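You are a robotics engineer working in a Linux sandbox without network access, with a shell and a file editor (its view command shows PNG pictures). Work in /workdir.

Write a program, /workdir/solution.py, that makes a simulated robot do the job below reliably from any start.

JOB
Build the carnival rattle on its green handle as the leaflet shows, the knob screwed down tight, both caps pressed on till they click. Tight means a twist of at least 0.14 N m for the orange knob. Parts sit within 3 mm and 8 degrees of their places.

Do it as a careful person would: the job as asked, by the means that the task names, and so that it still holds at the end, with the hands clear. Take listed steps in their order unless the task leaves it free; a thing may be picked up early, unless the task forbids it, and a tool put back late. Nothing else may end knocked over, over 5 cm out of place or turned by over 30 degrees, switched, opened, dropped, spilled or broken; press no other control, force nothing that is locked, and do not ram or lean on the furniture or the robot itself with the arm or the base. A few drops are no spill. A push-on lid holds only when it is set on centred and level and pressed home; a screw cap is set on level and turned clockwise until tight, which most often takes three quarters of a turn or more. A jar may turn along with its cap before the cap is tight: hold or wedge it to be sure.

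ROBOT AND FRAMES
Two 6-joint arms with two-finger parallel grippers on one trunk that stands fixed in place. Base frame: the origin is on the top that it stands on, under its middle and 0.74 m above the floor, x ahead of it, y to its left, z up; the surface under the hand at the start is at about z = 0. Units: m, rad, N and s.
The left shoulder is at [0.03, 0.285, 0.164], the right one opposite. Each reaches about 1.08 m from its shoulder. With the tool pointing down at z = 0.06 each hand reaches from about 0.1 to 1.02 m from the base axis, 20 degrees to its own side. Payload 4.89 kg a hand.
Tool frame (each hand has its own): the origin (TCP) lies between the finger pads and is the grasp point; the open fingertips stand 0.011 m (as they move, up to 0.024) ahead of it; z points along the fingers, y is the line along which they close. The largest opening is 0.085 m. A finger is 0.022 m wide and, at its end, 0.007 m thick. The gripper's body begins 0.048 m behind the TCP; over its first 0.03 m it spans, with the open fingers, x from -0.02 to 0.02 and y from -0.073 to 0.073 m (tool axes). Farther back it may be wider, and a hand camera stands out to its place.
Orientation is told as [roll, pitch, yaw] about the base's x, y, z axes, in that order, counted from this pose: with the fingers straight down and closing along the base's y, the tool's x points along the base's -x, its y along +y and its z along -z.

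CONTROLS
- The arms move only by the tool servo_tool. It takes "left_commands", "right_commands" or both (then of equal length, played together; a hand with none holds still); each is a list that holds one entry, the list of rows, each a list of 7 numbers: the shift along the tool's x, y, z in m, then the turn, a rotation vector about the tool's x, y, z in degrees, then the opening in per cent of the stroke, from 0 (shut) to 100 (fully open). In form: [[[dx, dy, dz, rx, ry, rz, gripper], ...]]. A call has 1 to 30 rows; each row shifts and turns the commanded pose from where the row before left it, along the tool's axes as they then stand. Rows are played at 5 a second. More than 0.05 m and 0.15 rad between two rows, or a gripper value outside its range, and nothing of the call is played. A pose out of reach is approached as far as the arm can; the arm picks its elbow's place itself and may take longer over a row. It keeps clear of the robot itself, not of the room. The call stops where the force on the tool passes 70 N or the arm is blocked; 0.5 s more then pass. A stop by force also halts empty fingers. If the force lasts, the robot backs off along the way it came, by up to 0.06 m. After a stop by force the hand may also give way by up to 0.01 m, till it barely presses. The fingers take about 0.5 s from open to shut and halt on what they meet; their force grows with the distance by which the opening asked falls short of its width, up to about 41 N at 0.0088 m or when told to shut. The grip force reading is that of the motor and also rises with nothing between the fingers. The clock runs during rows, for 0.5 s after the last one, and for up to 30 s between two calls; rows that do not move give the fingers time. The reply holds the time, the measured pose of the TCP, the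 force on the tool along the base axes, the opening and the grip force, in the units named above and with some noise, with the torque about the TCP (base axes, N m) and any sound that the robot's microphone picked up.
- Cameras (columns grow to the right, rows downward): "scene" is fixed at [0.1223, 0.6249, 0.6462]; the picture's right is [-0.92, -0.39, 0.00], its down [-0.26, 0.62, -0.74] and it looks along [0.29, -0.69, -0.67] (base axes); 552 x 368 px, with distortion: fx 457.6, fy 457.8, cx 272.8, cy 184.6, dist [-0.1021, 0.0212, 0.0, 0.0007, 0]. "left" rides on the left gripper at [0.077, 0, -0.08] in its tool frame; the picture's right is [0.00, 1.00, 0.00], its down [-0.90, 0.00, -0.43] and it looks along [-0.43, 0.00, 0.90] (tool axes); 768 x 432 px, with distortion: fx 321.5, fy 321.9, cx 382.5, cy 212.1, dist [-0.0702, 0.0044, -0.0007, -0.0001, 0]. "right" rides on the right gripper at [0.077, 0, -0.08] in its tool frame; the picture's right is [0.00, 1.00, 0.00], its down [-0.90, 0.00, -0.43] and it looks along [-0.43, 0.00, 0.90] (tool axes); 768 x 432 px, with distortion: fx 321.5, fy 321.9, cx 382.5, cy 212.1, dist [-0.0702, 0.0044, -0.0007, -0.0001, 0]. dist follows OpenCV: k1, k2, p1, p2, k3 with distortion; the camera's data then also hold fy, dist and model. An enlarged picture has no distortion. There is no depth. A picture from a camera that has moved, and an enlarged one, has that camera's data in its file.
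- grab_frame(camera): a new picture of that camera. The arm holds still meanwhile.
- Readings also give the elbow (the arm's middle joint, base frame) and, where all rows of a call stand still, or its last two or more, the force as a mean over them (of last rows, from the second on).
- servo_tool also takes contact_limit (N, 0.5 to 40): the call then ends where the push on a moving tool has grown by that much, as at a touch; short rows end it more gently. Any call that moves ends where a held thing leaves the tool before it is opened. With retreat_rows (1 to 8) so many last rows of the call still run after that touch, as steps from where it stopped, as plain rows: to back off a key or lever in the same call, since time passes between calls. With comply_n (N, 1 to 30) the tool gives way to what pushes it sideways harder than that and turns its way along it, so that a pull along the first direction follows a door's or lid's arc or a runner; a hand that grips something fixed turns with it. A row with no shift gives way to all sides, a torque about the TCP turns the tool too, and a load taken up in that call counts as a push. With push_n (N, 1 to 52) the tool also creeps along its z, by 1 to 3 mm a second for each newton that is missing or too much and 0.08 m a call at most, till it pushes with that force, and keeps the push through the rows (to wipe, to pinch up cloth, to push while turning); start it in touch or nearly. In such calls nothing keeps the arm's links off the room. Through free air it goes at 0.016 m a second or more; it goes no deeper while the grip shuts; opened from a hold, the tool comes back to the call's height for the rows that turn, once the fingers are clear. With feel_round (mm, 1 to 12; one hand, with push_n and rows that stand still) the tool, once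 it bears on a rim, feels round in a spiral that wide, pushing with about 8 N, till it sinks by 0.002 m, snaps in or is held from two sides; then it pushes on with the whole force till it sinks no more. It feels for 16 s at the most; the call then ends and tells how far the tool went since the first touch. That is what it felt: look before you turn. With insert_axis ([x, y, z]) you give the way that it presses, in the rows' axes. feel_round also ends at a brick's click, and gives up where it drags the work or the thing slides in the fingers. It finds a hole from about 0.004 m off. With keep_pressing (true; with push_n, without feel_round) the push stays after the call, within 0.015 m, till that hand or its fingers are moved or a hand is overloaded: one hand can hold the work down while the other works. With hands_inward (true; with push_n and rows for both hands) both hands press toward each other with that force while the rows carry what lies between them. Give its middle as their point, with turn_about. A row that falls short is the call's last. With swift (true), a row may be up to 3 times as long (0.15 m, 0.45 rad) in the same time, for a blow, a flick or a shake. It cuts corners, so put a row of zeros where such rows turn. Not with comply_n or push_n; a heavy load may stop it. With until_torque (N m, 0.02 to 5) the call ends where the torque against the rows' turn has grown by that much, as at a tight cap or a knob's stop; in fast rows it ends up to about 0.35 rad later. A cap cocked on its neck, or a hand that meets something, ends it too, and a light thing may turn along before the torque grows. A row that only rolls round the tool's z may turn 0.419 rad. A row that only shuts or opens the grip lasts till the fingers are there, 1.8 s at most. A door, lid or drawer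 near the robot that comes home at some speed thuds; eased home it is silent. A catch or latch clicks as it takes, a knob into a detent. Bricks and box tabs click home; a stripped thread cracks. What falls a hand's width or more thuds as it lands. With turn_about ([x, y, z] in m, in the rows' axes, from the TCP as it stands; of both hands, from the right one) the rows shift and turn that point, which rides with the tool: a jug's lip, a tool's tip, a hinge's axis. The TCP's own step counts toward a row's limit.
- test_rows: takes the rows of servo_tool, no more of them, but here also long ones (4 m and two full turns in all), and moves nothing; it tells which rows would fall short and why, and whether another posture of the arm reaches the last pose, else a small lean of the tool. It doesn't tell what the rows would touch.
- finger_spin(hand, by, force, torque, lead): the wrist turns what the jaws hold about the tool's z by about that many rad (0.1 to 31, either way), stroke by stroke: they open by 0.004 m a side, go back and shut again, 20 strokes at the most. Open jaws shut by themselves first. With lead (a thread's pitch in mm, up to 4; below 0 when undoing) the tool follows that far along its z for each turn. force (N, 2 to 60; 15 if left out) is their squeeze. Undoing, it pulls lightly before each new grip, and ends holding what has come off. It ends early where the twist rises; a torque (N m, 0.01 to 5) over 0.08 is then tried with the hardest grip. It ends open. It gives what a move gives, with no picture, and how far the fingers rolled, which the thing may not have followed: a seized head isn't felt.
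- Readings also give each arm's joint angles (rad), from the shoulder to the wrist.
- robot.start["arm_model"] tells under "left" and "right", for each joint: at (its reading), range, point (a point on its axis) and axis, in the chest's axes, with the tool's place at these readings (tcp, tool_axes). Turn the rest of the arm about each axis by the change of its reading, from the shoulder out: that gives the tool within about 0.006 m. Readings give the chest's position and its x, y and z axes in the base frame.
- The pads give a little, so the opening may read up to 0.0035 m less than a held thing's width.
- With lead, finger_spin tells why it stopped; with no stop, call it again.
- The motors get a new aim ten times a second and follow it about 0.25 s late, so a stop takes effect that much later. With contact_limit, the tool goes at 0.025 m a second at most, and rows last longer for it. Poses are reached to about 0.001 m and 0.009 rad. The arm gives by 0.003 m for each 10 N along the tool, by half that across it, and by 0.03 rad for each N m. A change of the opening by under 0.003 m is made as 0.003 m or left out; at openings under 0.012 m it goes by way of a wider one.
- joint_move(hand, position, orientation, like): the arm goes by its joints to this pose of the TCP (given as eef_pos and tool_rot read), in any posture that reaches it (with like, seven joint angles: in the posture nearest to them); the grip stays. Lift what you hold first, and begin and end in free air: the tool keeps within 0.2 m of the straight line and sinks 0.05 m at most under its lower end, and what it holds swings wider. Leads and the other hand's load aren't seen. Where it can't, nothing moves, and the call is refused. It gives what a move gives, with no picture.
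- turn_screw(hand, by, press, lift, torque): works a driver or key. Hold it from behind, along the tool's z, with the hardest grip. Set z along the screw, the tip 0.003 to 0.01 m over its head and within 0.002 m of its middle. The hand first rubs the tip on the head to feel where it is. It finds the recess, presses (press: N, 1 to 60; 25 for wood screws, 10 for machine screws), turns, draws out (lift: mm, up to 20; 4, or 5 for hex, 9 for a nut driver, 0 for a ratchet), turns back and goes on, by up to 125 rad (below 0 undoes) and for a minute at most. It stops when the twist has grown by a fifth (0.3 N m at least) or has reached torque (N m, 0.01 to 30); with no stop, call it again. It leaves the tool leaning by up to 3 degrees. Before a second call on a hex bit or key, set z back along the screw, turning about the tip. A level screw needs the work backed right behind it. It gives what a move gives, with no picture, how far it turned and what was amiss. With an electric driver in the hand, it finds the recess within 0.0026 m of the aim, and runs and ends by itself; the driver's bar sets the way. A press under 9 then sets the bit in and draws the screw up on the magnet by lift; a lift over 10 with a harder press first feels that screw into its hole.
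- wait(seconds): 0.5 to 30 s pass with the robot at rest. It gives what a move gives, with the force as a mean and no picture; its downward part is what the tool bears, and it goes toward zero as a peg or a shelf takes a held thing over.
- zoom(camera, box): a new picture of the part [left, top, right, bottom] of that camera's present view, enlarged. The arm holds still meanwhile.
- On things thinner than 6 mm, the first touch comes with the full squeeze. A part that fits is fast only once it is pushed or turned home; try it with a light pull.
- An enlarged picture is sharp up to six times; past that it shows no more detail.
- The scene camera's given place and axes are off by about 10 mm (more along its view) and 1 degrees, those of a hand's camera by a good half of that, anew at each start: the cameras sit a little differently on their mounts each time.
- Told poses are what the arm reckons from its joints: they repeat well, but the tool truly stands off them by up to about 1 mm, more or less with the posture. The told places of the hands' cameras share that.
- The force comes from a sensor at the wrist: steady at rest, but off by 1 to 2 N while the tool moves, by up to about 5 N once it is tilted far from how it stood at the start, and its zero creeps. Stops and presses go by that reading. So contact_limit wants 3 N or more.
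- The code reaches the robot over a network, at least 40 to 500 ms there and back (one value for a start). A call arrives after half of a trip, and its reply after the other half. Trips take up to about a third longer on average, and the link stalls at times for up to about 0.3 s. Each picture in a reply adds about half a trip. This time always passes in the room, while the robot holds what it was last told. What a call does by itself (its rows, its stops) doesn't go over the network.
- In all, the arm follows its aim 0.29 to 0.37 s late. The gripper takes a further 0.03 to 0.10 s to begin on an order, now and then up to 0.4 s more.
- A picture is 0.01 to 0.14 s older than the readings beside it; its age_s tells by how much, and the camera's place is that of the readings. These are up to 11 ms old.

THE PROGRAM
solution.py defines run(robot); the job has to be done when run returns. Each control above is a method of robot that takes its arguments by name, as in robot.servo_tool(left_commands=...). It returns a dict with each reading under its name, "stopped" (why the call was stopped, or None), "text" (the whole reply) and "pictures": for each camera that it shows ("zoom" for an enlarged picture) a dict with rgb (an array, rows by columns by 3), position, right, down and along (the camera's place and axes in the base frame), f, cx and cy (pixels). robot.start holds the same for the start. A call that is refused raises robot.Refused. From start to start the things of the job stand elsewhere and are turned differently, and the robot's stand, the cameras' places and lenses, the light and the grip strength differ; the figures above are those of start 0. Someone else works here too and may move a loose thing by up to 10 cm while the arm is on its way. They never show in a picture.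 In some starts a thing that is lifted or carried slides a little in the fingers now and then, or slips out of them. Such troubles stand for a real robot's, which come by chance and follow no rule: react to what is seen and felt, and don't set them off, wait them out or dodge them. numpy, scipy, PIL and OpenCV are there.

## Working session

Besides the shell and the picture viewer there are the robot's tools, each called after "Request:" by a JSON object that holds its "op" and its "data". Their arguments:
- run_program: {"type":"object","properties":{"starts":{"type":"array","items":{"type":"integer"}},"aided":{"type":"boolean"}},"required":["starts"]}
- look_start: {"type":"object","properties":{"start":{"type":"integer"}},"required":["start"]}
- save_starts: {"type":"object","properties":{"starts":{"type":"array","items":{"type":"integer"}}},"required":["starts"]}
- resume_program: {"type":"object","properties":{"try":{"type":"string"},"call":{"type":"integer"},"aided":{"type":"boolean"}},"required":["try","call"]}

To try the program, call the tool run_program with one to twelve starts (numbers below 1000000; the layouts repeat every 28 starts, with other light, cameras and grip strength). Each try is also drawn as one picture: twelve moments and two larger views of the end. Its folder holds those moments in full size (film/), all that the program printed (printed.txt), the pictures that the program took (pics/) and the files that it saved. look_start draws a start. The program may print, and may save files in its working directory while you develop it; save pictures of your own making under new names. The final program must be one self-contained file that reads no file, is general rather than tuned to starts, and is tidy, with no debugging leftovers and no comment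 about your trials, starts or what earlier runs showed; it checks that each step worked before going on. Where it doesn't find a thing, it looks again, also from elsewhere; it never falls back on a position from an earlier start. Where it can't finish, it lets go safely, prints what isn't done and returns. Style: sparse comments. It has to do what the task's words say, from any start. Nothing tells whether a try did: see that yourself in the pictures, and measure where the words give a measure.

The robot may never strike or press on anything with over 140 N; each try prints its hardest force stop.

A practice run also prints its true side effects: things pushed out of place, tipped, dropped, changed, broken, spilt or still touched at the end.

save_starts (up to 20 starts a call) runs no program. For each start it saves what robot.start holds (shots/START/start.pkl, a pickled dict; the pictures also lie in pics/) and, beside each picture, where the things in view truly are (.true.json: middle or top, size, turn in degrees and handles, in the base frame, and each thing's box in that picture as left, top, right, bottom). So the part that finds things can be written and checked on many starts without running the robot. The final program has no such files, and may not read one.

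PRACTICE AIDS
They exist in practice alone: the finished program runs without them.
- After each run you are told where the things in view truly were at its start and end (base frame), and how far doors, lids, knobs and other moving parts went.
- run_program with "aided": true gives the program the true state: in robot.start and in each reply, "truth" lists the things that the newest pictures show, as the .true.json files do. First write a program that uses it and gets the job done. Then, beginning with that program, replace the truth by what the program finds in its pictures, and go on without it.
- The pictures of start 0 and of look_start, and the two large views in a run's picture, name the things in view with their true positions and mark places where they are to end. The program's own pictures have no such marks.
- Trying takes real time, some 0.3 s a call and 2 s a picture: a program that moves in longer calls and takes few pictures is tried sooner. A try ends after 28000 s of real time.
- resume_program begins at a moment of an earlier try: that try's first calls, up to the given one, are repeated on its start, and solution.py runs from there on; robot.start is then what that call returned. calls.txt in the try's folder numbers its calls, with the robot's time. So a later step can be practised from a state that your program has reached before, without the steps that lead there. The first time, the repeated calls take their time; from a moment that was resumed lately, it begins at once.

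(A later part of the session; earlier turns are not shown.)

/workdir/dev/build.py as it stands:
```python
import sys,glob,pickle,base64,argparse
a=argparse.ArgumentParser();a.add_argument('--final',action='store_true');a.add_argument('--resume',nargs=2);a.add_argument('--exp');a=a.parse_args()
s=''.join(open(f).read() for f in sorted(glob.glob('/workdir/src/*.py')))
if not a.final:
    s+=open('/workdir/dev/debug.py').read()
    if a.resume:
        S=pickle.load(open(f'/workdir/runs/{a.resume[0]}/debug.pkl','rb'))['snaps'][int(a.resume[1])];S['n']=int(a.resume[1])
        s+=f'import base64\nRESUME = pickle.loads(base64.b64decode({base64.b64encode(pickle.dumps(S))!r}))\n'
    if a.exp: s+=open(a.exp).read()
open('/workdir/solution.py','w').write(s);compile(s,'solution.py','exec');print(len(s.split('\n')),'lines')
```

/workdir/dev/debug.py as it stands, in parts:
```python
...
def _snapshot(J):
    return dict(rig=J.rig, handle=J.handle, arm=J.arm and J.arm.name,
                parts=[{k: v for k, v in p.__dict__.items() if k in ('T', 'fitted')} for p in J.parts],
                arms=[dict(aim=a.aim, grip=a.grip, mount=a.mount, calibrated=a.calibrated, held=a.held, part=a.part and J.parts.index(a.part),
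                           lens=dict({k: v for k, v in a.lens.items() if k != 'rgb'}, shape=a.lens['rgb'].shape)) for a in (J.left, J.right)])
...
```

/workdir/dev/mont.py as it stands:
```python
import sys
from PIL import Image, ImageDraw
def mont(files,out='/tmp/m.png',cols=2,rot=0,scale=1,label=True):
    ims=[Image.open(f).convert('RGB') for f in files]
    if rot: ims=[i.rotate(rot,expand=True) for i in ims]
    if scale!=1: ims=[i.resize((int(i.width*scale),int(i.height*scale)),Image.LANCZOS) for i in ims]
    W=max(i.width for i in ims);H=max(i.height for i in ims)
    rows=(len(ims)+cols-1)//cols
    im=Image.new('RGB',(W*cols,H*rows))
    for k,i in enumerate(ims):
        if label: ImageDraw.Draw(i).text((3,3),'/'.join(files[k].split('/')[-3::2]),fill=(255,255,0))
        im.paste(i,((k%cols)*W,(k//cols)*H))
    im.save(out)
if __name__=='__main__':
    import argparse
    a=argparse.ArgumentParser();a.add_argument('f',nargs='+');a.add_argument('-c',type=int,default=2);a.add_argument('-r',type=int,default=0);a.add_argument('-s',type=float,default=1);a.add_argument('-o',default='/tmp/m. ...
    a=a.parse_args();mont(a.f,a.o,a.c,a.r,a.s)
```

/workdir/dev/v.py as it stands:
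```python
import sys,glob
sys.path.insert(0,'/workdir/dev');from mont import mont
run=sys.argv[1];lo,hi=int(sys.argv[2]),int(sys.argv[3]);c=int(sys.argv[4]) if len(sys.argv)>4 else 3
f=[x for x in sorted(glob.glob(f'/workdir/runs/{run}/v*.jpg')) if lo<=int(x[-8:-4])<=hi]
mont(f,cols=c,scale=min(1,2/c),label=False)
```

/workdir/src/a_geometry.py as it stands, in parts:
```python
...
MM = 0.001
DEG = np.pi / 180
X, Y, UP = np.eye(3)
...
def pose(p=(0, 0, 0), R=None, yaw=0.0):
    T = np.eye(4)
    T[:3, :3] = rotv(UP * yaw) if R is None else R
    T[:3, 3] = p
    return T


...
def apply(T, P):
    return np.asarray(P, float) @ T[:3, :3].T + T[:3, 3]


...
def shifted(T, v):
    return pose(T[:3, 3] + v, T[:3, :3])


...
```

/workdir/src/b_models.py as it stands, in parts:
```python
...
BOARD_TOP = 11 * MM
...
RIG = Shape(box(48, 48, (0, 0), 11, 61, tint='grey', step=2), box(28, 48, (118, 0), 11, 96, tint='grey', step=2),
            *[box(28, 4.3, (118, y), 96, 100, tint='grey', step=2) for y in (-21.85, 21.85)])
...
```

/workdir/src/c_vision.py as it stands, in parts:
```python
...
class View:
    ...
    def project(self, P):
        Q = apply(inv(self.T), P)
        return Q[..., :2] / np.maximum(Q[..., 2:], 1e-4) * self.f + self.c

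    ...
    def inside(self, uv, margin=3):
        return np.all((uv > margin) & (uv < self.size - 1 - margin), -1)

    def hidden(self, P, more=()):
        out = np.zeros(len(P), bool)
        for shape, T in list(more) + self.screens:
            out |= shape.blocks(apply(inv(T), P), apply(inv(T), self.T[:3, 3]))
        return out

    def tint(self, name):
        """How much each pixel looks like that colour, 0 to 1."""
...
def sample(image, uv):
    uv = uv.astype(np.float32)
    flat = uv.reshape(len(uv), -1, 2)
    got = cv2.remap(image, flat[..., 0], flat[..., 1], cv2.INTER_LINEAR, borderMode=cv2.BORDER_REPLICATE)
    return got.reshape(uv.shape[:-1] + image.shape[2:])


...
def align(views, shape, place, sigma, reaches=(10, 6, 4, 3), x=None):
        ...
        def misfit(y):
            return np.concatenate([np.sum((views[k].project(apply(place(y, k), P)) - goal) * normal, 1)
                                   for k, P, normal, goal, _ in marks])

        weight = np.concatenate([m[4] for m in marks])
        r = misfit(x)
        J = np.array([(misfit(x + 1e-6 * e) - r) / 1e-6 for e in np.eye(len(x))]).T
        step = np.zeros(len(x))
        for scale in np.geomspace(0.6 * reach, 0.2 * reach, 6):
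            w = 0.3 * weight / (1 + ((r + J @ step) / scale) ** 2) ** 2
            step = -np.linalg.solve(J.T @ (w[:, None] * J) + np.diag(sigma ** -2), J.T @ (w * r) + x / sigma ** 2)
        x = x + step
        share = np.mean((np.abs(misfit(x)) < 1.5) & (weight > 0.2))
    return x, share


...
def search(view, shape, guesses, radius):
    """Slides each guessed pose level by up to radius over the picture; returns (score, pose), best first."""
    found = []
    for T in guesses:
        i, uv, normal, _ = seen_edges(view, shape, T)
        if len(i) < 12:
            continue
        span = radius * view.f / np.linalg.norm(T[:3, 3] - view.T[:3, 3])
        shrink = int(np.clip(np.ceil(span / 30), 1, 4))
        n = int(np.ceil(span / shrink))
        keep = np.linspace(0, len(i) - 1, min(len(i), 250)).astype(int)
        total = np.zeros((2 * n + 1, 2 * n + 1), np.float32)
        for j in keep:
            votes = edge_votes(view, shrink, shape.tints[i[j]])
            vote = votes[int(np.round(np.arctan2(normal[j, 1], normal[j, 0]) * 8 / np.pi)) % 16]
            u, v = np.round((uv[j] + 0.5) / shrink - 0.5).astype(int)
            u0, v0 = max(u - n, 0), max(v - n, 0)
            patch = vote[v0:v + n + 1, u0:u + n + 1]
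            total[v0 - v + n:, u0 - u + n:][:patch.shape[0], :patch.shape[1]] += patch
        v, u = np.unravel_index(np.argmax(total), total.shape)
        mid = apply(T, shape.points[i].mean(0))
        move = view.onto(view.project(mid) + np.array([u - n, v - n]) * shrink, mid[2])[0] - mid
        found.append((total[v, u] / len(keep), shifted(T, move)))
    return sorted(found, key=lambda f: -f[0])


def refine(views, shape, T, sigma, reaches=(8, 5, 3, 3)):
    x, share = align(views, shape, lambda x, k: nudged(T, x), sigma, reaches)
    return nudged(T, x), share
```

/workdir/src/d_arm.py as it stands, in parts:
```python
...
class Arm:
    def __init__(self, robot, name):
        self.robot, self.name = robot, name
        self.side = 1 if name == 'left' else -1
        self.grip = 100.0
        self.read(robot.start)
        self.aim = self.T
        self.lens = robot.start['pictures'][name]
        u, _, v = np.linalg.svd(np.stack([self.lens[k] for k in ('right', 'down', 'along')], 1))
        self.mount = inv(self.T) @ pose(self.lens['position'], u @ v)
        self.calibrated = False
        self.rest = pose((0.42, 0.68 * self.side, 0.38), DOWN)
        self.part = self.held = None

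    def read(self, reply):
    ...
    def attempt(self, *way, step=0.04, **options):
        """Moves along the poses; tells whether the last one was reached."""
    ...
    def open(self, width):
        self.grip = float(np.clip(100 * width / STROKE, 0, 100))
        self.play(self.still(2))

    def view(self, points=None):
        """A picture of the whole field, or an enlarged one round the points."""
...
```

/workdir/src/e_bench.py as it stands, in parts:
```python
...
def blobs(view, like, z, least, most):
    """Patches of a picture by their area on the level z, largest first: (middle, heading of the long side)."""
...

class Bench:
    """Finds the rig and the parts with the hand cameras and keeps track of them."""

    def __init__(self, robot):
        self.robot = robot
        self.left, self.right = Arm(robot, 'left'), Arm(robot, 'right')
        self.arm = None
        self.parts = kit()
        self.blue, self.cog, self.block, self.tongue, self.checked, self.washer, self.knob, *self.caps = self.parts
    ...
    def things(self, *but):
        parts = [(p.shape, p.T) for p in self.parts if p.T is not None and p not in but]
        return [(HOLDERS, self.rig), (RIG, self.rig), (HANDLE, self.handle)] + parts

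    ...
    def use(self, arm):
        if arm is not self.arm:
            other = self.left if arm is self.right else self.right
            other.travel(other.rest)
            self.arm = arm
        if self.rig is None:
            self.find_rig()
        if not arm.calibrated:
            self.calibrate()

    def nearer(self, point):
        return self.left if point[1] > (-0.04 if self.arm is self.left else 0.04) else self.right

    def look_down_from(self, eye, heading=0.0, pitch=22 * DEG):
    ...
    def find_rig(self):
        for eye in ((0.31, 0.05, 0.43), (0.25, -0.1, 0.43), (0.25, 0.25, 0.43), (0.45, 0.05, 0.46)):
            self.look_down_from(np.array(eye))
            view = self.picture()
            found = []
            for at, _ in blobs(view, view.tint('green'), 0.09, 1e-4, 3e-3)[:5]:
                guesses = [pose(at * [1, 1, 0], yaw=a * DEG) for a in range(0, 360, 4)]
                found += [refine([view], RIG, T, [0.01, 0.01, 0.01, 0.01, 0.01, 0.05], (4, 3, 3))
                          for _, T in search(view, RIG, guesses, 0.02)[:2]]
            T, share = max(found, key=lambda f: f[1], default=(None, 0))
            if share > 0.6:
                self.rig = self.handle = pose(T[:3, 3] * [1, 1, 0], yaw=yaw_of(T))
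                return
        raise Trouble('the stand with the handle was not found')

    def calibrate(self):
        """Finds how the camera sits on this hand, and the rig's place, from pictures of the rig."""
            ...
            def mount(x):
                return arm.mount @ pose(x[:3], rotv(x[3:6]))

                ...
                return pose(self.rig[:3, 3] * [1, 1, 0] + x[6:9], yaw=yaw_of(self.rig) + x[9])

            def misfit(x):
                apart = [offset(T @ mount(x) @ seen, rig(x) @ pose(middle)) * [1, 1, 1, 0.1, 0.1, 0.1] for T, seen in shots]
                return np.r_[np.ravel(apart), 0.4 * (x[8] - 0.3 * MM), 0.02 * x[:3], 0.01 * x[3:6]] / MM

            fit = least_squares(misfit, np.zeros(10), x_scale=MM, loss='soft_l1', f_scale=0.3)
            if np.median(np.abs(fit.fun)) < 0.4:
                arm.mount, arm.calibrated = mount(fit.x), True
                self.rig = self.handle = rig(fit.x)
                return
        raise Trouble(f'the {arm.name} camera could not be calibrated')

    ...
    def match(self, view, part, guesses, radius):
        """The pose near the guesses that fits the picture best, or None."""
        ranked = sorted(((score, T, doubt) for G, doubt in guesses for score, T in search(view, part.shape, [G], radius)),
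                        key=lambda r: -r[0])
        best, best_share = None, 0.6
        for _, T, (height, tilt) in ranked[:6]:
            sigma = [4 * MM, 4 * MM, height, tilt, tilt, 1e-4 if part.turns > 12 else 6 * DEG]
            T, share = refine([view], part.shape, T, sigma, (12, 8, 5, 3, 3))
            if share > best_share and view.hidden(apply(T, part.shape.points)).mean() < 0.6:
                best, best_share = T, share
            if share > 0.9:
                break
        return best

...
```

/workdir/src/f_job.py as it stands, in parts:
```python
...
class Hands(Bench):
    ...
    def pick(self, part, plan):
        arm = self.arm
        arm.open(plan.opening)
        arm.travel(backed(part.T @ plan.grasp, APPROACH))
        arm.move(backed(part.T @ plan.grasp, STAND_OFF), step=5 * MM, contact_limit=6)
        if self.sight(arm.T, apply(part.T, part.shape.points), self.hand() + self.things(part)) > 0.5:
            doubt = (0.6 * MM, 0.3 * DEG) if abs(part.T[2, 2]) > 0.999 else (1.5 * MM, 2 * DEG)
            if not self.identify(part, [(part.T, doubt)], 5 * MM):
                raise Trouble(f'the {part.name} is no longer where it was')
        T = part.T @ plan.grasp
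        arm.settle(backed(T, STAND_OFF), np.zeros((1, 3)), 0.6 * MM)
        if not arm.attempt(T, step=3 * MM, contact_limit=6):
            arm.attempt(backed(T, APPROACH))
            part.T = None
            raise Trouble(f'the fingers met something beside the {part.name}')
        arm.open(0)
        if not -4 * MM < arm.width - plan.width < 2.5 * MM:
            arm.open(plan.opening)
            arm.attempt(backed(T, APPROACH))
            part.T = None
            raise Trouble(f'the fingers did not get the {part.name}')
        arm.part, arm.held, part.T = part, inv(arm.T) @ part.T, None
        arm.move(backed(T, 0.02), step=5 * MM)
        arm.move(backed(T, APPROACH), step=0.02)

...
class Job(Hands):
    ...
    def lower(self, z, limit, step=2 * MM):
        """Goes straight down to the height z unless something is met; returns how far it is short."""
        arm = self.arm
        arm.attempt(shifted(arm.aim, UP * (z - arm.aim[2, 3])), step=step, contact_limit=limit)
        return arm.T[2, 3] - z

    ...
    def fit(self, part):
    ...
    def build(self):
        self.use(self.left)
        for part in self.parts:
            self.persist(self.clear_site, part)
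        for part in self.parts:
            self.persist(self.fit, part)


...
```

```bash
cd /workdir; cat runs/010_start6/log.txt | cut -c1-330 | head -14; sed -n '/fit:blue/,/calibrate/p' runs/010_start0/log.txt | cut -c1-300; python3 dev/v.py 010_start0 28 57 3; python3 dev/mont.py runs/010_start6/v0004.jpg -c 1 -o /tmp/m2.png
```

```text
[1 4s]   servo r 14  p [ 419.6 -680.3  380.1] r [0.  0.  0.1] F [-0.1  0.2  0. ] M [-0.02 -0.01 -0.01] w 0.0853  
[1 4s] > find_rig
[2 5s]   servo l 2  p [546.2 128.7 353. ] r [0. 0. 0.] F [0.  0.1 0. ] M [-0.02  0.   -0.01] w 0.0853  
[3 8s]   servo l 8  p [351.5  50.3 326.6] r [-0.3 22.  -0.1] F [-0.4  0.2  1.8] M [-0.09 -0.19  0.04] w 0.0853  
[4 8s]    fit 4 find_rig 1.0 9 (array([0.  , 0.  , 1.14]), array([-0.  , -0.01, -0.  ]))
[4 8s] > calibrate
[5 11s]   servo l 2  p [351.6  50.4 326.6] r [-0.3 22.  -0.1] F [-0.1  0.   1.5] M [-0.06 -0.14  0.03] w 0.0853  
[6 14s]   servo l 11  p [562.  -95.  274.6] r [-0.9 -1.2 -1.3] F [ 0.1 -0.8  4.7] M [-0.16  0.    0.01] w 0.0856 stopped in row 11 (left hand): the force on the tool passed its limit at 98 N (the readings are from after the stop); the commanded pose is now the measured one stops so far: 1, the hardest at 98 N | stopped in row 11
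[8 19s]   servo l 15  p [535.2 -91.7 248.7] r [ 4.   0.8 91.2] F [0.7 0.3 0.4] M [-0.05 -0.02  0.02] w 0.0853 stopped in row 15 (left hand): the force on the tool passed its limit at 111 N (the readings are from after the stop); the commanded pose is now the measured one stops so far: 2, the hardest at 111 N | stopped in row 15 
[8 19s]    fit 7 calibrate 0.22 351 (array([15.61, -2.22, -3.01]), array([-1.42, -0.9 , -2.04]))
[10 24s]   servo l 15  p [569.  -63.2 261.8] r [-20.2   8.7  -1.9] F [-0.7 -0.5  0.8] M [ 0.07 -0.13  0.05] w 0.0853  stops so far: 2, the hardest at 111 N
[10 24s]    fit 9 calibrate 0.14 315 (array([-13.79, -34.02, -17.7 ]), array([-0.02,  0.61, -1.12]))
[12 26s]   servo l 9  p [568.4 -63.9 261.5] r [-20.2   8.7  -3.5] F [-1.1 -0.3  1. ] M [ 0.04 -0.19  0.08] w 0.0853 stopped in row 2 (left hand): the arm was blocked; the commanded pose is now the measured one the left wrist leant on something, up to 69 N | hardest press of base, trunk or arm so far: 50 N | stops so far: 3, the 
[12 26s]    fit 11 calibrate 0.2 414 (array([  9.9 ,  -9.11, -21.05]), array([-0.83, -0.7 ,  0.08]))
[27 34s] > fit:blue plate
[27 34s] >> plan:blue plate
[28 34s] plan left cost 0.11 pick -90 lean 0 put -90 open 0.010000000000000002
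[28 34s] >> pick:blue plate
[29 43s]   servo l 2  p [333.5 -67.9 301.3] r [ 0. 22.  0.] F [ 0.4 -0.6 -0.4] M [ 0.08  0.07 -0.04] w 0.0483  
[30 47s]   servo l 18  p [367.3 122.9 109.2] r [  0.    0.1 -89.7] F [-0.4 -0.2 -0.1] M [ 0.03 -0.08 -0.02] w 0.0483  
[31 50s]   servo l 10 {'contact_limit': 6} p [367.4 122.8  65.2] r [  0.    0.1 -89.7] F [ 0.   0.4 -0.1] M [-0.05 -0.01  0.01] w 0.0483  
[32 52s]   servo l 4  p [367.2 123.7  64.9] r [  0.2  -0.4 -89.7] F [ 0.1 -0.3 -0.5] M [0.05 0.01 0.  ] w 0.0483  
[33 55s]   servo l 10 {'contact_limit': 6} p [367.3 123.3  39.1] r [  0.    0.  -90.1] F [-0.4 -0.4  0.4] M [ 0.06 -0.05 -0.01] w 0.0483  
[34 57s]   servo l 2  p [367.2 123.3  39.2] r [  0.   0. -90.] F [-0.3 -0.5  0.1] M [ 0.1  -0.08 -0.02] w 0.0375  
[35 59s]   servo l 6  p [367.2 123.5  58.7] r [ -0.1   0.  -90. ] F [ 0.  -0.3 -0.1] M [ 0.04  0.   -0.03] w 0.0375  
[36 61s]   servo l 4  p [367.1 123.2 109.5] r [  0.   0. -90.] F [-0.1  0.  -0.6] M [ 0.   -0.02 -0.03] w 0.0375  
[36 61s] >> line_up:blue plate
[36 61s] >>> sight_guides:blue plate
[37 64s]   servo l 11  p [278.1 -72.1 204.2] r [ -0.1  -0.1 -90. ] F [ 0.6  0.2 -0.1] M [0.   0.06 0.01] w 0.0375  
[38 64s]    fit 38 line_up:blue plate/sight_guides:blue plate 0.92 247 (array([0.41, 0.22, 0.05]), array([ 0.04, -0.06, -0.09]))
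[38 64s] >>> measure_hold
[39 64s]    fit 39 line_up:blue plate/measure_hold 0.92 146 (array([ 58.9 ,  40.53, 187.2 ]), array([-0.09, -0.24, -0.04]))
[39 64s] held [-0.91 -0.12 16.38] axis [ 0.13 -0.03]
[40 66s]   servo l 4  p [238.  -71.6 172.7] r [ -0.1   0.  -90. ] F [-0.2  0.  -0.3] M [ 0.02 -0.04  0.01] w 0.0375  
[40 66s] >> slip_on:blue plate
[41 73s]   servo l 30 {'contact_limit': 10} p [238.1 -71.9 118. ] r [ -0.1   0.  -90. ] F [-0.1 -0.6  0.1] M [ 0.09 -0.03 -0.02] w 0.0375  
[41 73s] TROUBLE the blue plate did not go on
[41 73s] PRINT Trying again: the blue plate did not go on
[41 73s] > recover
[42 75s]   servo l 6  p [238.2 -71.8 138.8] r [ -0.1   0.  -90. ] F [ 0.2 -0.6 -0.6] M [ 0.11  0.02 -0.02] w 0.0375  
[43 77s]   servo l 3  p [238.  -71.8 188.7] r [ -0.1   0.  -90. ] F [ 0.3 -0.3  0. ] M [ 0.03  0.03 -0.02] w 0.0375  
[43 77s] > fit:blue plate
[43 77s] >> line_up:blue plate
[43 77s] >>> sight_guides:blue plate
[44 79s]   servo l 4  p [277.4 -71.9 204.8] r [  0.1   0.1 -90. ] F [ 0.3 -0.4 -0.3] M [ 0.06  0.02 -0.01] w 0.0375  
[45 79s]    fit 45 line_up:blue plate/sight_guides:blue plate 0.89 245 (array([0.71, 0.05, 0.1 ]), array([ 0.09, -0.1 , -0.22]))
[45 79s] >>> measure_hold
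[46 79s]    fit 46 line_up:blue plate/measure_hold 0.93 146 (array([ 58.62,  39.93, 187.77]), array([ 0.13, -0.06, -0.  ]))
[46 79s] held [-0.88 -0.09 16.41] axis [ 0.12 -0.01]
[47 81s]   servo l 4  p [237.2 -71.9 173.6] r [  0.1   0.1 -90. ] F [ 0.3 -0.3  0.1] M [ 0.06  0.04 -0.01] w 0.0375  
[47 81s] >> slip_on:blue plate
[48 88s]   servo l 30 {'contact_limit': 10} p [237.2 -72.  116.4] r [  0.1  -0.1 -90.1] F [-0.7  0.   2.6] M [-0.03 -0.03 -0.02] w 0.0375  
[48 88s] >>> release
[49 90s]   servo l 2  p [237.4 -72.  115.4] r [ -0.1   0.4 -90.1] F [ 0.2 -0.3  0.1] M [0.06 0.   0.  ] w 0.0453  
[50 92s]   servo l 6  p [237.5 -72.3 135.4] r [ -0.1   0.4 -90.1] F [ 0.5 -0.2 -0.6] M [ 0.01  0.08 -0.05] w 0.0453  
[51 93s]   servo l 3  p [237.5 -72.4 185.3] r [ -0.1   0.4 -90.1] F [ 0.3  0.1 -0.1] M [ 0.    0.03 -0.04] w 0.0453  
[51 93s] >> confirm:blue plate
[52 93s] PRINT blue plate confirm 0.98 [-0.2   0.05  0.24]
[52 93s]    fit 52 fit:blue plate/confirm:blue plate 0.98 252 (array([58.4 , -0.28, 99.34]), array([ 0.16, -0.27,  0.01]))
[52 93s] > scan
[52 93s] > fit:cog
[52 93s] >> plan:cog
[53 100s]   servo l 27  p [416.6 681.7 379.3] r [-0.1 -0.5  0.1] F [-0.3 -0.3  0.2] M [ 0.04 -0.07 -0.01] w 0.0453  
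[53 100s] >>> calibrate
```

View /tmp/m.png

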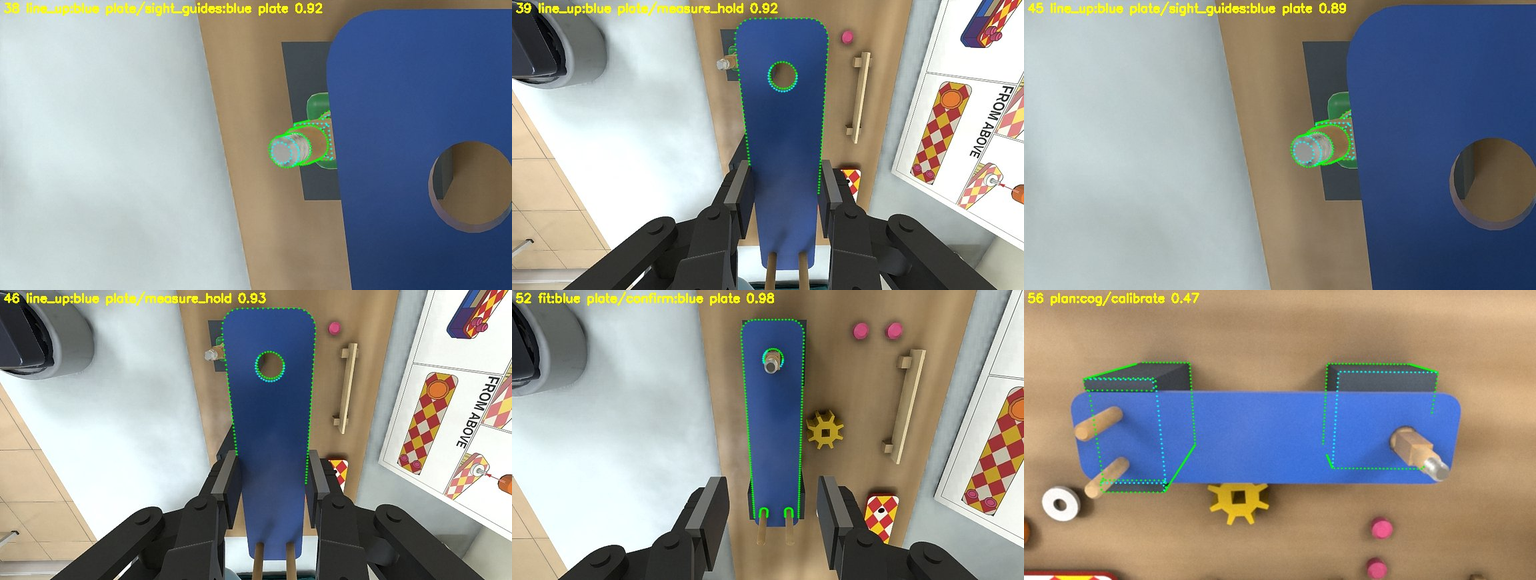

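View /tmp/m2.png

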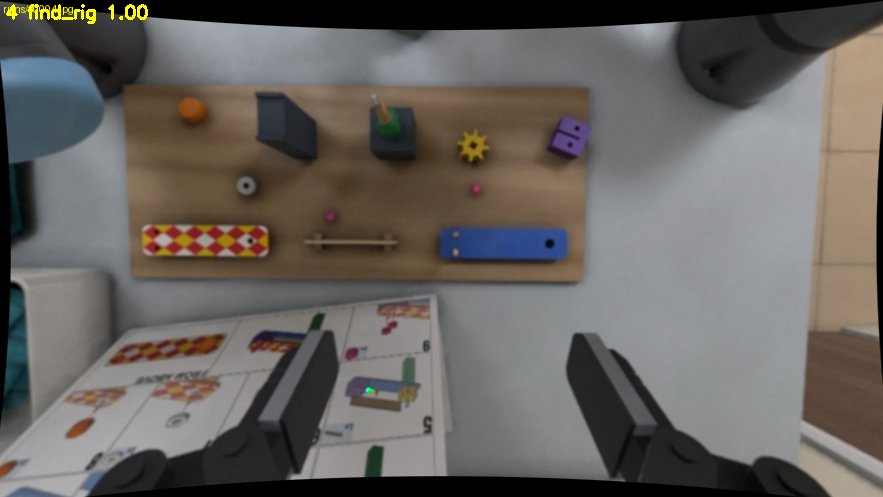

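```bash
cd /workdir; python3 - <<'E'
s=open('src/c_vision.py').read()
s=s.replace("share = np.mean((np.abs(misfit(x)) < 1.5) & (weight > 0.2))","share = np.sum((np.abs(misfit(x)) < 1.5) & (weight > 0.2)) / max(len(r), len(shape.points) / 12, 40)")
s=s.replace("found.append((total[v, u] / len(keep), shifted(T, move)))","found.append((total[v, u] / max(len(keep), 40), shifted(T, move)))")
open('src/c_vision.py','w').write(s)
s=open('src/e_bench.py').read()
s=s.replace('''            for at, _ in blobs(view, view.tint('green'), 0.09, 1e-4, 3e-3)[:5]:
                guesses = [pose(at * [1, 1, 0], yaw=a * DEG) for a in range(0, 360, 4)]
                found += [refine([view], RIG, T, [0.01, 0.01, 0.01, 0.01, 0.01, 0.05], (4, 3, 3))
                          for _, T in search(view, RIG, guesses, 0.02)[:2]]
            T, share = max(found, key=lambda f: f[1], default=(None, 0))
''','''            for at, _ in blobs(view, view.tint('green'), 0.09, 5e-5, 3e-3)[:8]:
                guesses = [pose(at * [1, 1, 0], yaw=a * DEG) for a in range(0, 360, 4)]
                guesses = [T for T in guesses if not view.hidden(apply(T, RIG.corners)).any()]
                found += [refine([view], RIG, T, [0.01, 0.01, 0.01, 0.01, 0.01, 0.05], (4, 3, 3))
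                          for _, T in search(view, RIG, guesses, 0.025)[:3]]
            T, share = max((f for f in found if dark_on_wood(view, f[0])), key=lambda f: f[1], default=(None, 0))
''')
s=s.replace('''class Bench:''','''def dark_on_wood(view, rig):
    """Whether a picture has the post's dark top and the board's brown where this pose of the rig puts them."""
    board = [(x, y, BOARD_TOP) for x in np.linspace(-0.2, 0.3, 11) for y in np.linspace(-0.05, 0.1, 4)]
    uv = view.project(apply(rig, board + [(0.118, 0, 0.096)]))
    colours, seen = sample(view.smooth, uv[:, None])[:, 0], view.inside(uv)
    if not seen[-1] or seen.mean() < 0.6:
        return False
    red, _, blue = np.median(colours[seen], 0)
    return red > 1.25 * blue and colours[-1, 0] < 0.75 * red


class Bench:''')
s=s.replace('''        if self.rig is None:
            self.find_rig()
        if not arm.calibrated:
            self.calibrate()
''','')
s=s.replace("arm.mount, arm.calibrated = mount(fit.x), True","arm.mount = mount(fit.x)").replace(".mean() < 0.6:\n                best",".mean() < 0.8:\n                best")
open('src/e_bench.py','w').write(s)
s=open('src/d_arm.py').read()
s=s.replace("        self.calibrated = False\n","")
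open('src/d_arm.py','w').write(s)
s=open('dev/debug.py').read()
s=s.replace(" calibrated=a.calibrated,","")
open('dev/debug.py','w').write(s)
s=open('src/f_job.py').read()
s=s.replace("self.things(part)) > 0.5:","self.things(part)) > 0.3:")
s=s.replace('''        self.use(self.left)
        for part''','''        if self.rig is None:
            self.use(self.right)
            self.find_rig()
            self.calibrate()
            self.use(self.left)
            self.calibrate()
        todo = [p for p in self.parts if not p.fitted]
        for part''').replace("for part in self.parts:\n            self.persist","for part in todo:\n            self.persist")
s=s.replace('''        arm.attempt(shifted(arm.aim, UP * (z - arm.aim[2, 3])), step=step, contact_limit=limit)
        return''','''        for _ in range(3):
            if arm.T[2, 3] - z < 0.6 * MM:
                break
            if not arm.attempt(shifted(arm.aim, UP * (z - arm.T[2, 3])), step=step, contact_limit=limit):
                break
        return''')
open('src/f_job.py','w').write(s)
s=open('src/e_bench.py').read()
s=s.replace("((0.31, 0.05, 0.43), (0.25, -0.1, 0.43), (0.25, 0.25, 0.43), (0.45, 0.05, 0.46))","((0.28, -0.03, 0.44), (0.25, -0.15, 0.44), (0.25, 0.12, 0.44), (0.42, 0, 0.48))")
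open('src/e_bench.py','w').write(s)
E
python3 dev/build.py
```

```text
1292 lines
```

Request:
{"op": "run_program", "data": {"starts": [0,6]}}

```text
start 0: the program ran to its end; ended at 304 s after 154 calls; force stops 0; side effects: ra upper is still touched; picture: runs/011_start0/film.png
truly, at the start (base frame, m): blue side plate middle [0.368, 0.122, 0.04], turned -90.0 degrees; yellow cog middle [0.288, -0.091, 0.023], turned -177.0 degrees; purple slotted block middle [0.269, 0.228, 0.023], turned -84.0 degrees; thin wooden tongue middle [0.368, -0.07, 0.026], turned -90.0 degrees; red checked side plate middle [0.368, -0.258, 0.022], turned -90.0 degrees; white washer middle [0.298, -0.205, 0.021], turned -90.0 degrees; orange knob middle [0.319, -0.248, 0.02], turned 16.0 degrees; pink cap middle [0.347, 0.002, 0.017], turned 171.0 degrees; pink cap middle [0.316, 0.002, 0.017], turned 161.0 degrees; rattle leaflet middle [0.549, 0.009, 0.133], turned -92.0 degrees; rattle handle middle [0.238, -0.015, 0.082], turned -90.0 degrees
truly, at the end (base frame, m): blue side plate middle [0.238, -0.074, 0.117], turned -90.0 degrees; yellow cog middle [0.238, -0.016, 0.114], turned 0.0 degrees; purple slotted block middle [0.239, -0.135, 0.114], turned -90.0 degrees; thin wooden tongue middle [0.239, -0.087, 0.113], turned -89.0 degrees; red checked side plate middle [0.278, -0.014, 0.258], turned -90.0 degrees; white washer middle [0.298, -0.205, 0.021], turned -90.0 degrees; orange knob middle [0.319, -0.248, 0.02], turned 16.0 degrees; pink cap middle [0.347, 0.002, 0.017], turned 171.0 degrees; pink cap middle [0.316, 0.002, 0.017], turned 161.0 degrees; rattle handle middle [0.238, -0.016, 0.082], turned -90.0 degrees; rattle work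 board middle [0.293, -0.07, 0.05], turned -90.0 degrees; rattle leaflet middle [0.549, 0.009, 0.133], turned -92.0 degrees
[59] blue plate confirm 0.99 [0.23 0.31 0.37]
[82] cog confirm 0.88 [-0.3   0.14  0.42]
[105] block confirm 0.95 [ 0.47 -0.66  0.4 ]
[127] tongue confirm 1.0 [ 0.38 -0.47  0.36]
[140] Trying again: the place for the checked plate is not seen as it should be
[144] Trying again: the place for the checked plate is not seen as it should be
[148] Trying again: the place for the checked plate is not seen as it should be
[152] Trying again: the place for the checked plate is not seen as it should be
[154] Not done: the checked plate is not fitted
[154] end 304 s, cpu 11

start 6: the program ran to its end; ended at 310 s after 147 calls; force stops 0; side effects: ra upper is still touched; picture: runs/011_start6/film.png
truly, at the start (base frame, m): blue side plate middle [0.318, 0.122, 0.04], turned -90.0 degrees; yellow cog middle [0.199, 0.081, 0.023], turned -122.0 degrees; thin wooden tongue middle [0.318, -0.07, 0.026], turned -90.0 degrees; red checked side plate middle [0.318, -0.258, 0.022], turned -90.0 degrees; white washer middle [0.248, -0.205, 0.021], turned -90.0 degrees; orange knob middle [0.154, -0.272, 0.02], turned 106.0 degrees; pink cap middle [0.249, 0.087, 0.017], turned 155.0 degrees; pink cap middle [0.286, -0.1, 0.017], turned -166.0 degrees; rattle leaflet middle [0.509, -0.159, 0.133], turned -83.0 degrees; teal painting t-shirt middle [0.47, -0.564, 0.036], its own corners (two of the hem, then the upper outer ends) [[0.549, -0.56, 0.005], [0.477, -0.568, 0.005], [0.421, -0.466, 0.005], [0.525, -0.641, 0.005]], the middle of its top edge [0.386, -0.541, 0.009], 20% lying open; shirt basket middle [0.473, -0.555,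 0.045], turned 90.0 degrees
truly, at the end (base frame, m): blue side plate middle [0.188, -0.074, 0.117], turned -90.0 degrees; yellow cog middle [0.188, -0.016, 0.114], turned -90.0 degrees; purple slotted block middle [0.188, -0.134, 0.114], turned -90.0 degrees; thin wooden tongue middle [0.188, -0.088, 0.113], turned -90.0 degrees; red checked side plate middle [0.149, -0.014, 0.257], turned -90.0 degrees; white washer middle [0.248, -0.205, 0.021], turned -90.0 degrees; orange knob middle [0.154, -0.272, 0.02], turned 106.0 degrees; pink cap middle [0.249, 0.087, 0.017], turned 155.0 degrees; pink cap middle [0.286, -0.1, 0.017], turned -166.0 degrees; rattle handle middle [0.188, -0.015, 0.082], turned -90.0 degrees; rattle work board middle [0.243, -0.07, 0.05], turned -90.0 degrees; rattle leaflet middle [0.509, -0.159, 0.133], turned -83.0 degrees
[57] blue plate confirm 0.92 [ 0.12 -0.03  0.51]
[76] cog confirm 0.91 [0.39 0.19 1.  ]
[98] block confirm 0.95 [ 0.36 -0.24  0.51]
[120] tongue confirm 0.98 [-0.35 -1.11  0.37]
[133] Trying again: the place for the checked plate is not seen as it should be
[137] Trying again: the place for the checked plate is not seen as it should be
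[141] Trying again: the place for the checked plate is not seen as it should be
[145] Trying again: the place for the checked plate is not seen as it should be
[147] Not done: the checked plate is not fitted
[147] end 309 s, cpu 10
```

```bash
cd /workdir; grep -A400 '> fit:tongue' runs/011_start0/log.txt | cut -c1-250 | head -62; python3 dev/v.py 011_start0 60 141 4
```

```text
[105 213s] > fit:tongue
[105 213s] >> plan:tongue
[106 220s]   servo l 28  p [419.2 680.1 382.7] r [0.4 0.2 0. ] F [ 0.5 -0.2  0.2] M [0.04 0.05 0.  ] w 0.0465  
[107 220s] plan right cost 0.16 pick 90 lean 0 put 90 open 0.010000000000000002
[107 220s] >> pick:tongue
[108 222s]   servo r 2  p [ 421.2 -678.3  381.2] r [-0.2  0.1 -0.2] F [-0.5  0.9  1.3] M [-0.14 -0.07  0.  ] w 0.0129  
[109 227s]   servo r 24  p [365.3 -55.6 115.4] r [-0.2  0.1 90.3] F [-0.7  0.6  1.1] M [-0.09 -0.1   0.01] w 0.0129  
[110 230s]   servo r 10 {'contact_limit': 6} p [366.6 -55.8  71.7] r [-0.2  0.1 90.3] F [-0.6  0.7  0.9] M [-0.11 -0.11  0.01] w 0.0129  
[110 230s] >>> identify:tongue
[111 230s]    fit 111 pick:tongue/identify:tongue 0.76 282 (array([ 56.43, 130.57,  26.19]), array([ 0.01,  0.  , -0.22]))
[112 232s]   servo r 4  p [368.5 -57.   71.7] r [-0.2  0.1 90.3] F [-0.3  0.5  1. ] M [-0.07 -0.05  0.01] w 0.0129  
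[113 234s]   servo r 4  p [367.3 -57.2  71.4] r [-0.1 -0.3 90.1] F [-0.5  0.7  0.6] M [-0.09 -0.07  0.  ] w 0.0129  
[114 237s]   servo r 10 {'contact_limit': 6} p [367.4 -57.   45.1] r [ 0.  -0.3 90.1] F [-0.2  0.6  0.7] M [-0.1  -0.05  0.  ] w 0.0129  
[115 238s]   servo r 2  p [367.5 -57.   45.3] r [-0.3  0.1 90.1] F [ 0.4 -0.3  1.6] M [ 0.02  0.   -0.01] w 0.0027  
[116 240s]   servo r 6  p [367.6 -57.   65.7] r [-0.2  0.1 90.1] F [-0.2  0.7  0.1] M [-0.09 -0.04 -0.01] w 0.0027  
[117 242s]   servo r 4  p [368.1 -57.6 115.7] r [ 0.2  0.3 89.6] F [-0.3  0.6  0.7] M [-0.07 -0.05  0.  ] w 0.0027  
[117 242s] >> line_up:tongue
[117 242s] >>> sight_guides:tongue
[118 245s]   servo r 9  p [237.7 -72.6 214.8] r [-0.4  0.1 90.5] F [-0.1  1.3  1.2] M [-0.19 -0.01  0.01] w 0.0027  
[119 245s]    fit 119 line_up:tongue/sight_guides:tongue 0.9 230 (array([119.87,   0.77, 114.98]), array([ 0.03, -0.04, -0.07]))
[119 245s] >>> measure_hold
[120 245s]    fit 120 line_up:tongue/measure_hold 0.97 201 (array([ 70.75,   0.51, 197.27]), array([  0.8 , -11.18,   0.01]))
[120 245s] held [12.55  0.13 17.24] axis [-11.     0.34]
[121 248s]   servo r 4  p [238.2 -78.4 163. ] r [  0.5 -11.   90.5] F [-0.3  0.6  1. ] M [-0.11 -0.06  0.02] w 0.0027  
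[121 248s] >> slip_on:tongue
[122 252s]   servo r 16 {'contact_limit': 10} p [238.4 -78.1 136.2] r [  0.3 -10.5  90.5] F [0.8 3.6 7.5] M [-0.55  0.03  0.07] w 0.0027  
[123 253s]   servo r 3 {'contact_limit': 10} p [238.5 -78.6 133.5] r [  0.4 -10.4  90.5] F [-0.2  2.4  7.4] M [-0.42 -0.11  0.02] w 0.0027  
[123 253s] >>> release
[124 255s]   servo r 2  p [238.4 -78.7 133.5] r [  0.3 -10.4  90.5] F [-0.4  0.7  1.2] M [-0.11 -0.07  0.  ] w 0.0108  
[125 257s]   servo r 5  p [238.3 -82.8 150.8] r [  0.5 -10.9  90.5] F [-0.6  0.8  0.4] M [-0.11 -0.08 -0.01] w 0.0108  
[126 258s]   servo r 3  p [238.6 -92.7 199.9] r [  0.5 -10.9  90.5] F [-0.6  1.  -0.3] M [-0.12 -0.08  0.  ] w 0.0108  
[126 258s] >> confirm:tongue
[127 258s] PRINT tongue confirm 1.0 [ 0.38 -0.47  0.36]
[127 258s]    fit 127 fit:tongue/confirm:tongue 1.0 329 (array([ 73.54,   1.2 , 114.31]), array([-0.01, -0.8 ,  0.43]))
[127 258s] > scan
[127 258s] > fit:checked plate
[127 258s] >> plan:checked plate
[128 258s] plan right cost 0.84 pick 90 lean 0 put 90 open 0.010000000000000002
[128 258s] >> pick:checked plate
[129 261s]   servo r 2  p [238.6 -92.6 199.7] r [  0.5 -10.9  90.5] F [-0.5  0.9 -0.2] M [-0.11 -0.07  0.01] w 0.048  
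[130 264s]   servo r 11  p [ 367.6 -272.3  107.9] r [-0.1 -0.3 90.3] F [0.2 1.1 0.7] M [-0.15  0.02  0.01] w 0.048  
[131 267s]   servo r 10 {'contact_limit': 6} p [ 368.  -271.9   64.3] r [-0.1 -0.3 90.3] F [0.4 0.8 0.2] M [-0.12  0.05  0.02] w 0.048  
[131 267s] >>> identify:checked plate
[132 267s]    fit 132 pick:checked plate/identify:checked plate 0.97 462 (array([244.13, 130.07,  22.25]), array([ 0.11, -0.07, -0.28]))
[133 269s]   servo r 4  p [ 367.2 -273.1   64.6] r [-0.3  0.1 89.7] F [0.3 1.5 0.8] M [-0.2   0.05  0.  ] w 0.048  
[134 270s]   servo r 4  p [ 368.  -273.1   65. ] r [-0.3  0.1 90. ] F [0.4 1.1 0.7] M [-0.15  0.05  0.01] w 0.048  
[135 273s]   servo r 10 {'contact_limit': 6} p [ 368.3 -273.    38.9] r [-0.3  0.1 90. ] F [-0.4  1.   0.7] M [-0.15 -0.06  0.01] w 0.048  
[136 275s]   servo r 2  p [ 368.3 -273.    38.9] r [-0.3  0.1 89.9] F [-0.6  1.   0.7] M [-0.16 -0.07  0.01] w 0.0375  
[137 277s]   servo r 5  p [ 368.2 -273.    58.6] r [ 0.3 -0.2 89.9] F [-0.5  0.6  0.1] M [-0.09 -0.08 -0.01] w 0.0375  
[138 278s]   servo r 4  p [ 367.8 -273.2  109. ] r [ 0.1  0.3 89.9] F [-0.3  0.4  0.3] M [-0.05 -0.04  0.  ] w 0.0375  
[138 278s] >> line_up:checked plate
[138 278s] >>> sight_guides:checked plate
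[139 282s]   servo r 12  p [278.4 -27.  204.1] r [-0.3  0.1 89.8] F [-1.1  0.9  1.1] M [-0.14 -0.15  0.01] w 0.0375  
[140 282s] TROUBLE the place for the checked plate is not seen as it should be
[140 282s] PRINT Trying again: the place for the checked plate is not seen as it should be
[140 282s]    fit 140 line_up:checked plate/sight_guides:checked plate 0.74 190 (array([1.47, 0.88, 0.05]), array([-0.05,  0.09, -0.15]))
[140 282s]    fit 140 line_up:checked plate/sight_guides:checked plate 0.38 98 (array([60.89,  1.12, 99.59]), array([ 0.03, -0.02,  0.14]))
[140 282s] > recover
[141 284s]   servo r 5  p [278.9 -27.2 223.9] r [-0.3  0.1 89.8] F [0.5 0.  0.2] M [0.01 0.07 0.  ] w 0.0375  
[142 286s]   servo r 3  p [279.  -27.  274.1] r [-0.3  0.2 89.8] F [0.1 0.4 0.3] M [-0.06  0.01  0.01] w 0.0375  
[142 286s] > fit:checked plate
[142 286s] >> line_up:checked plate
```

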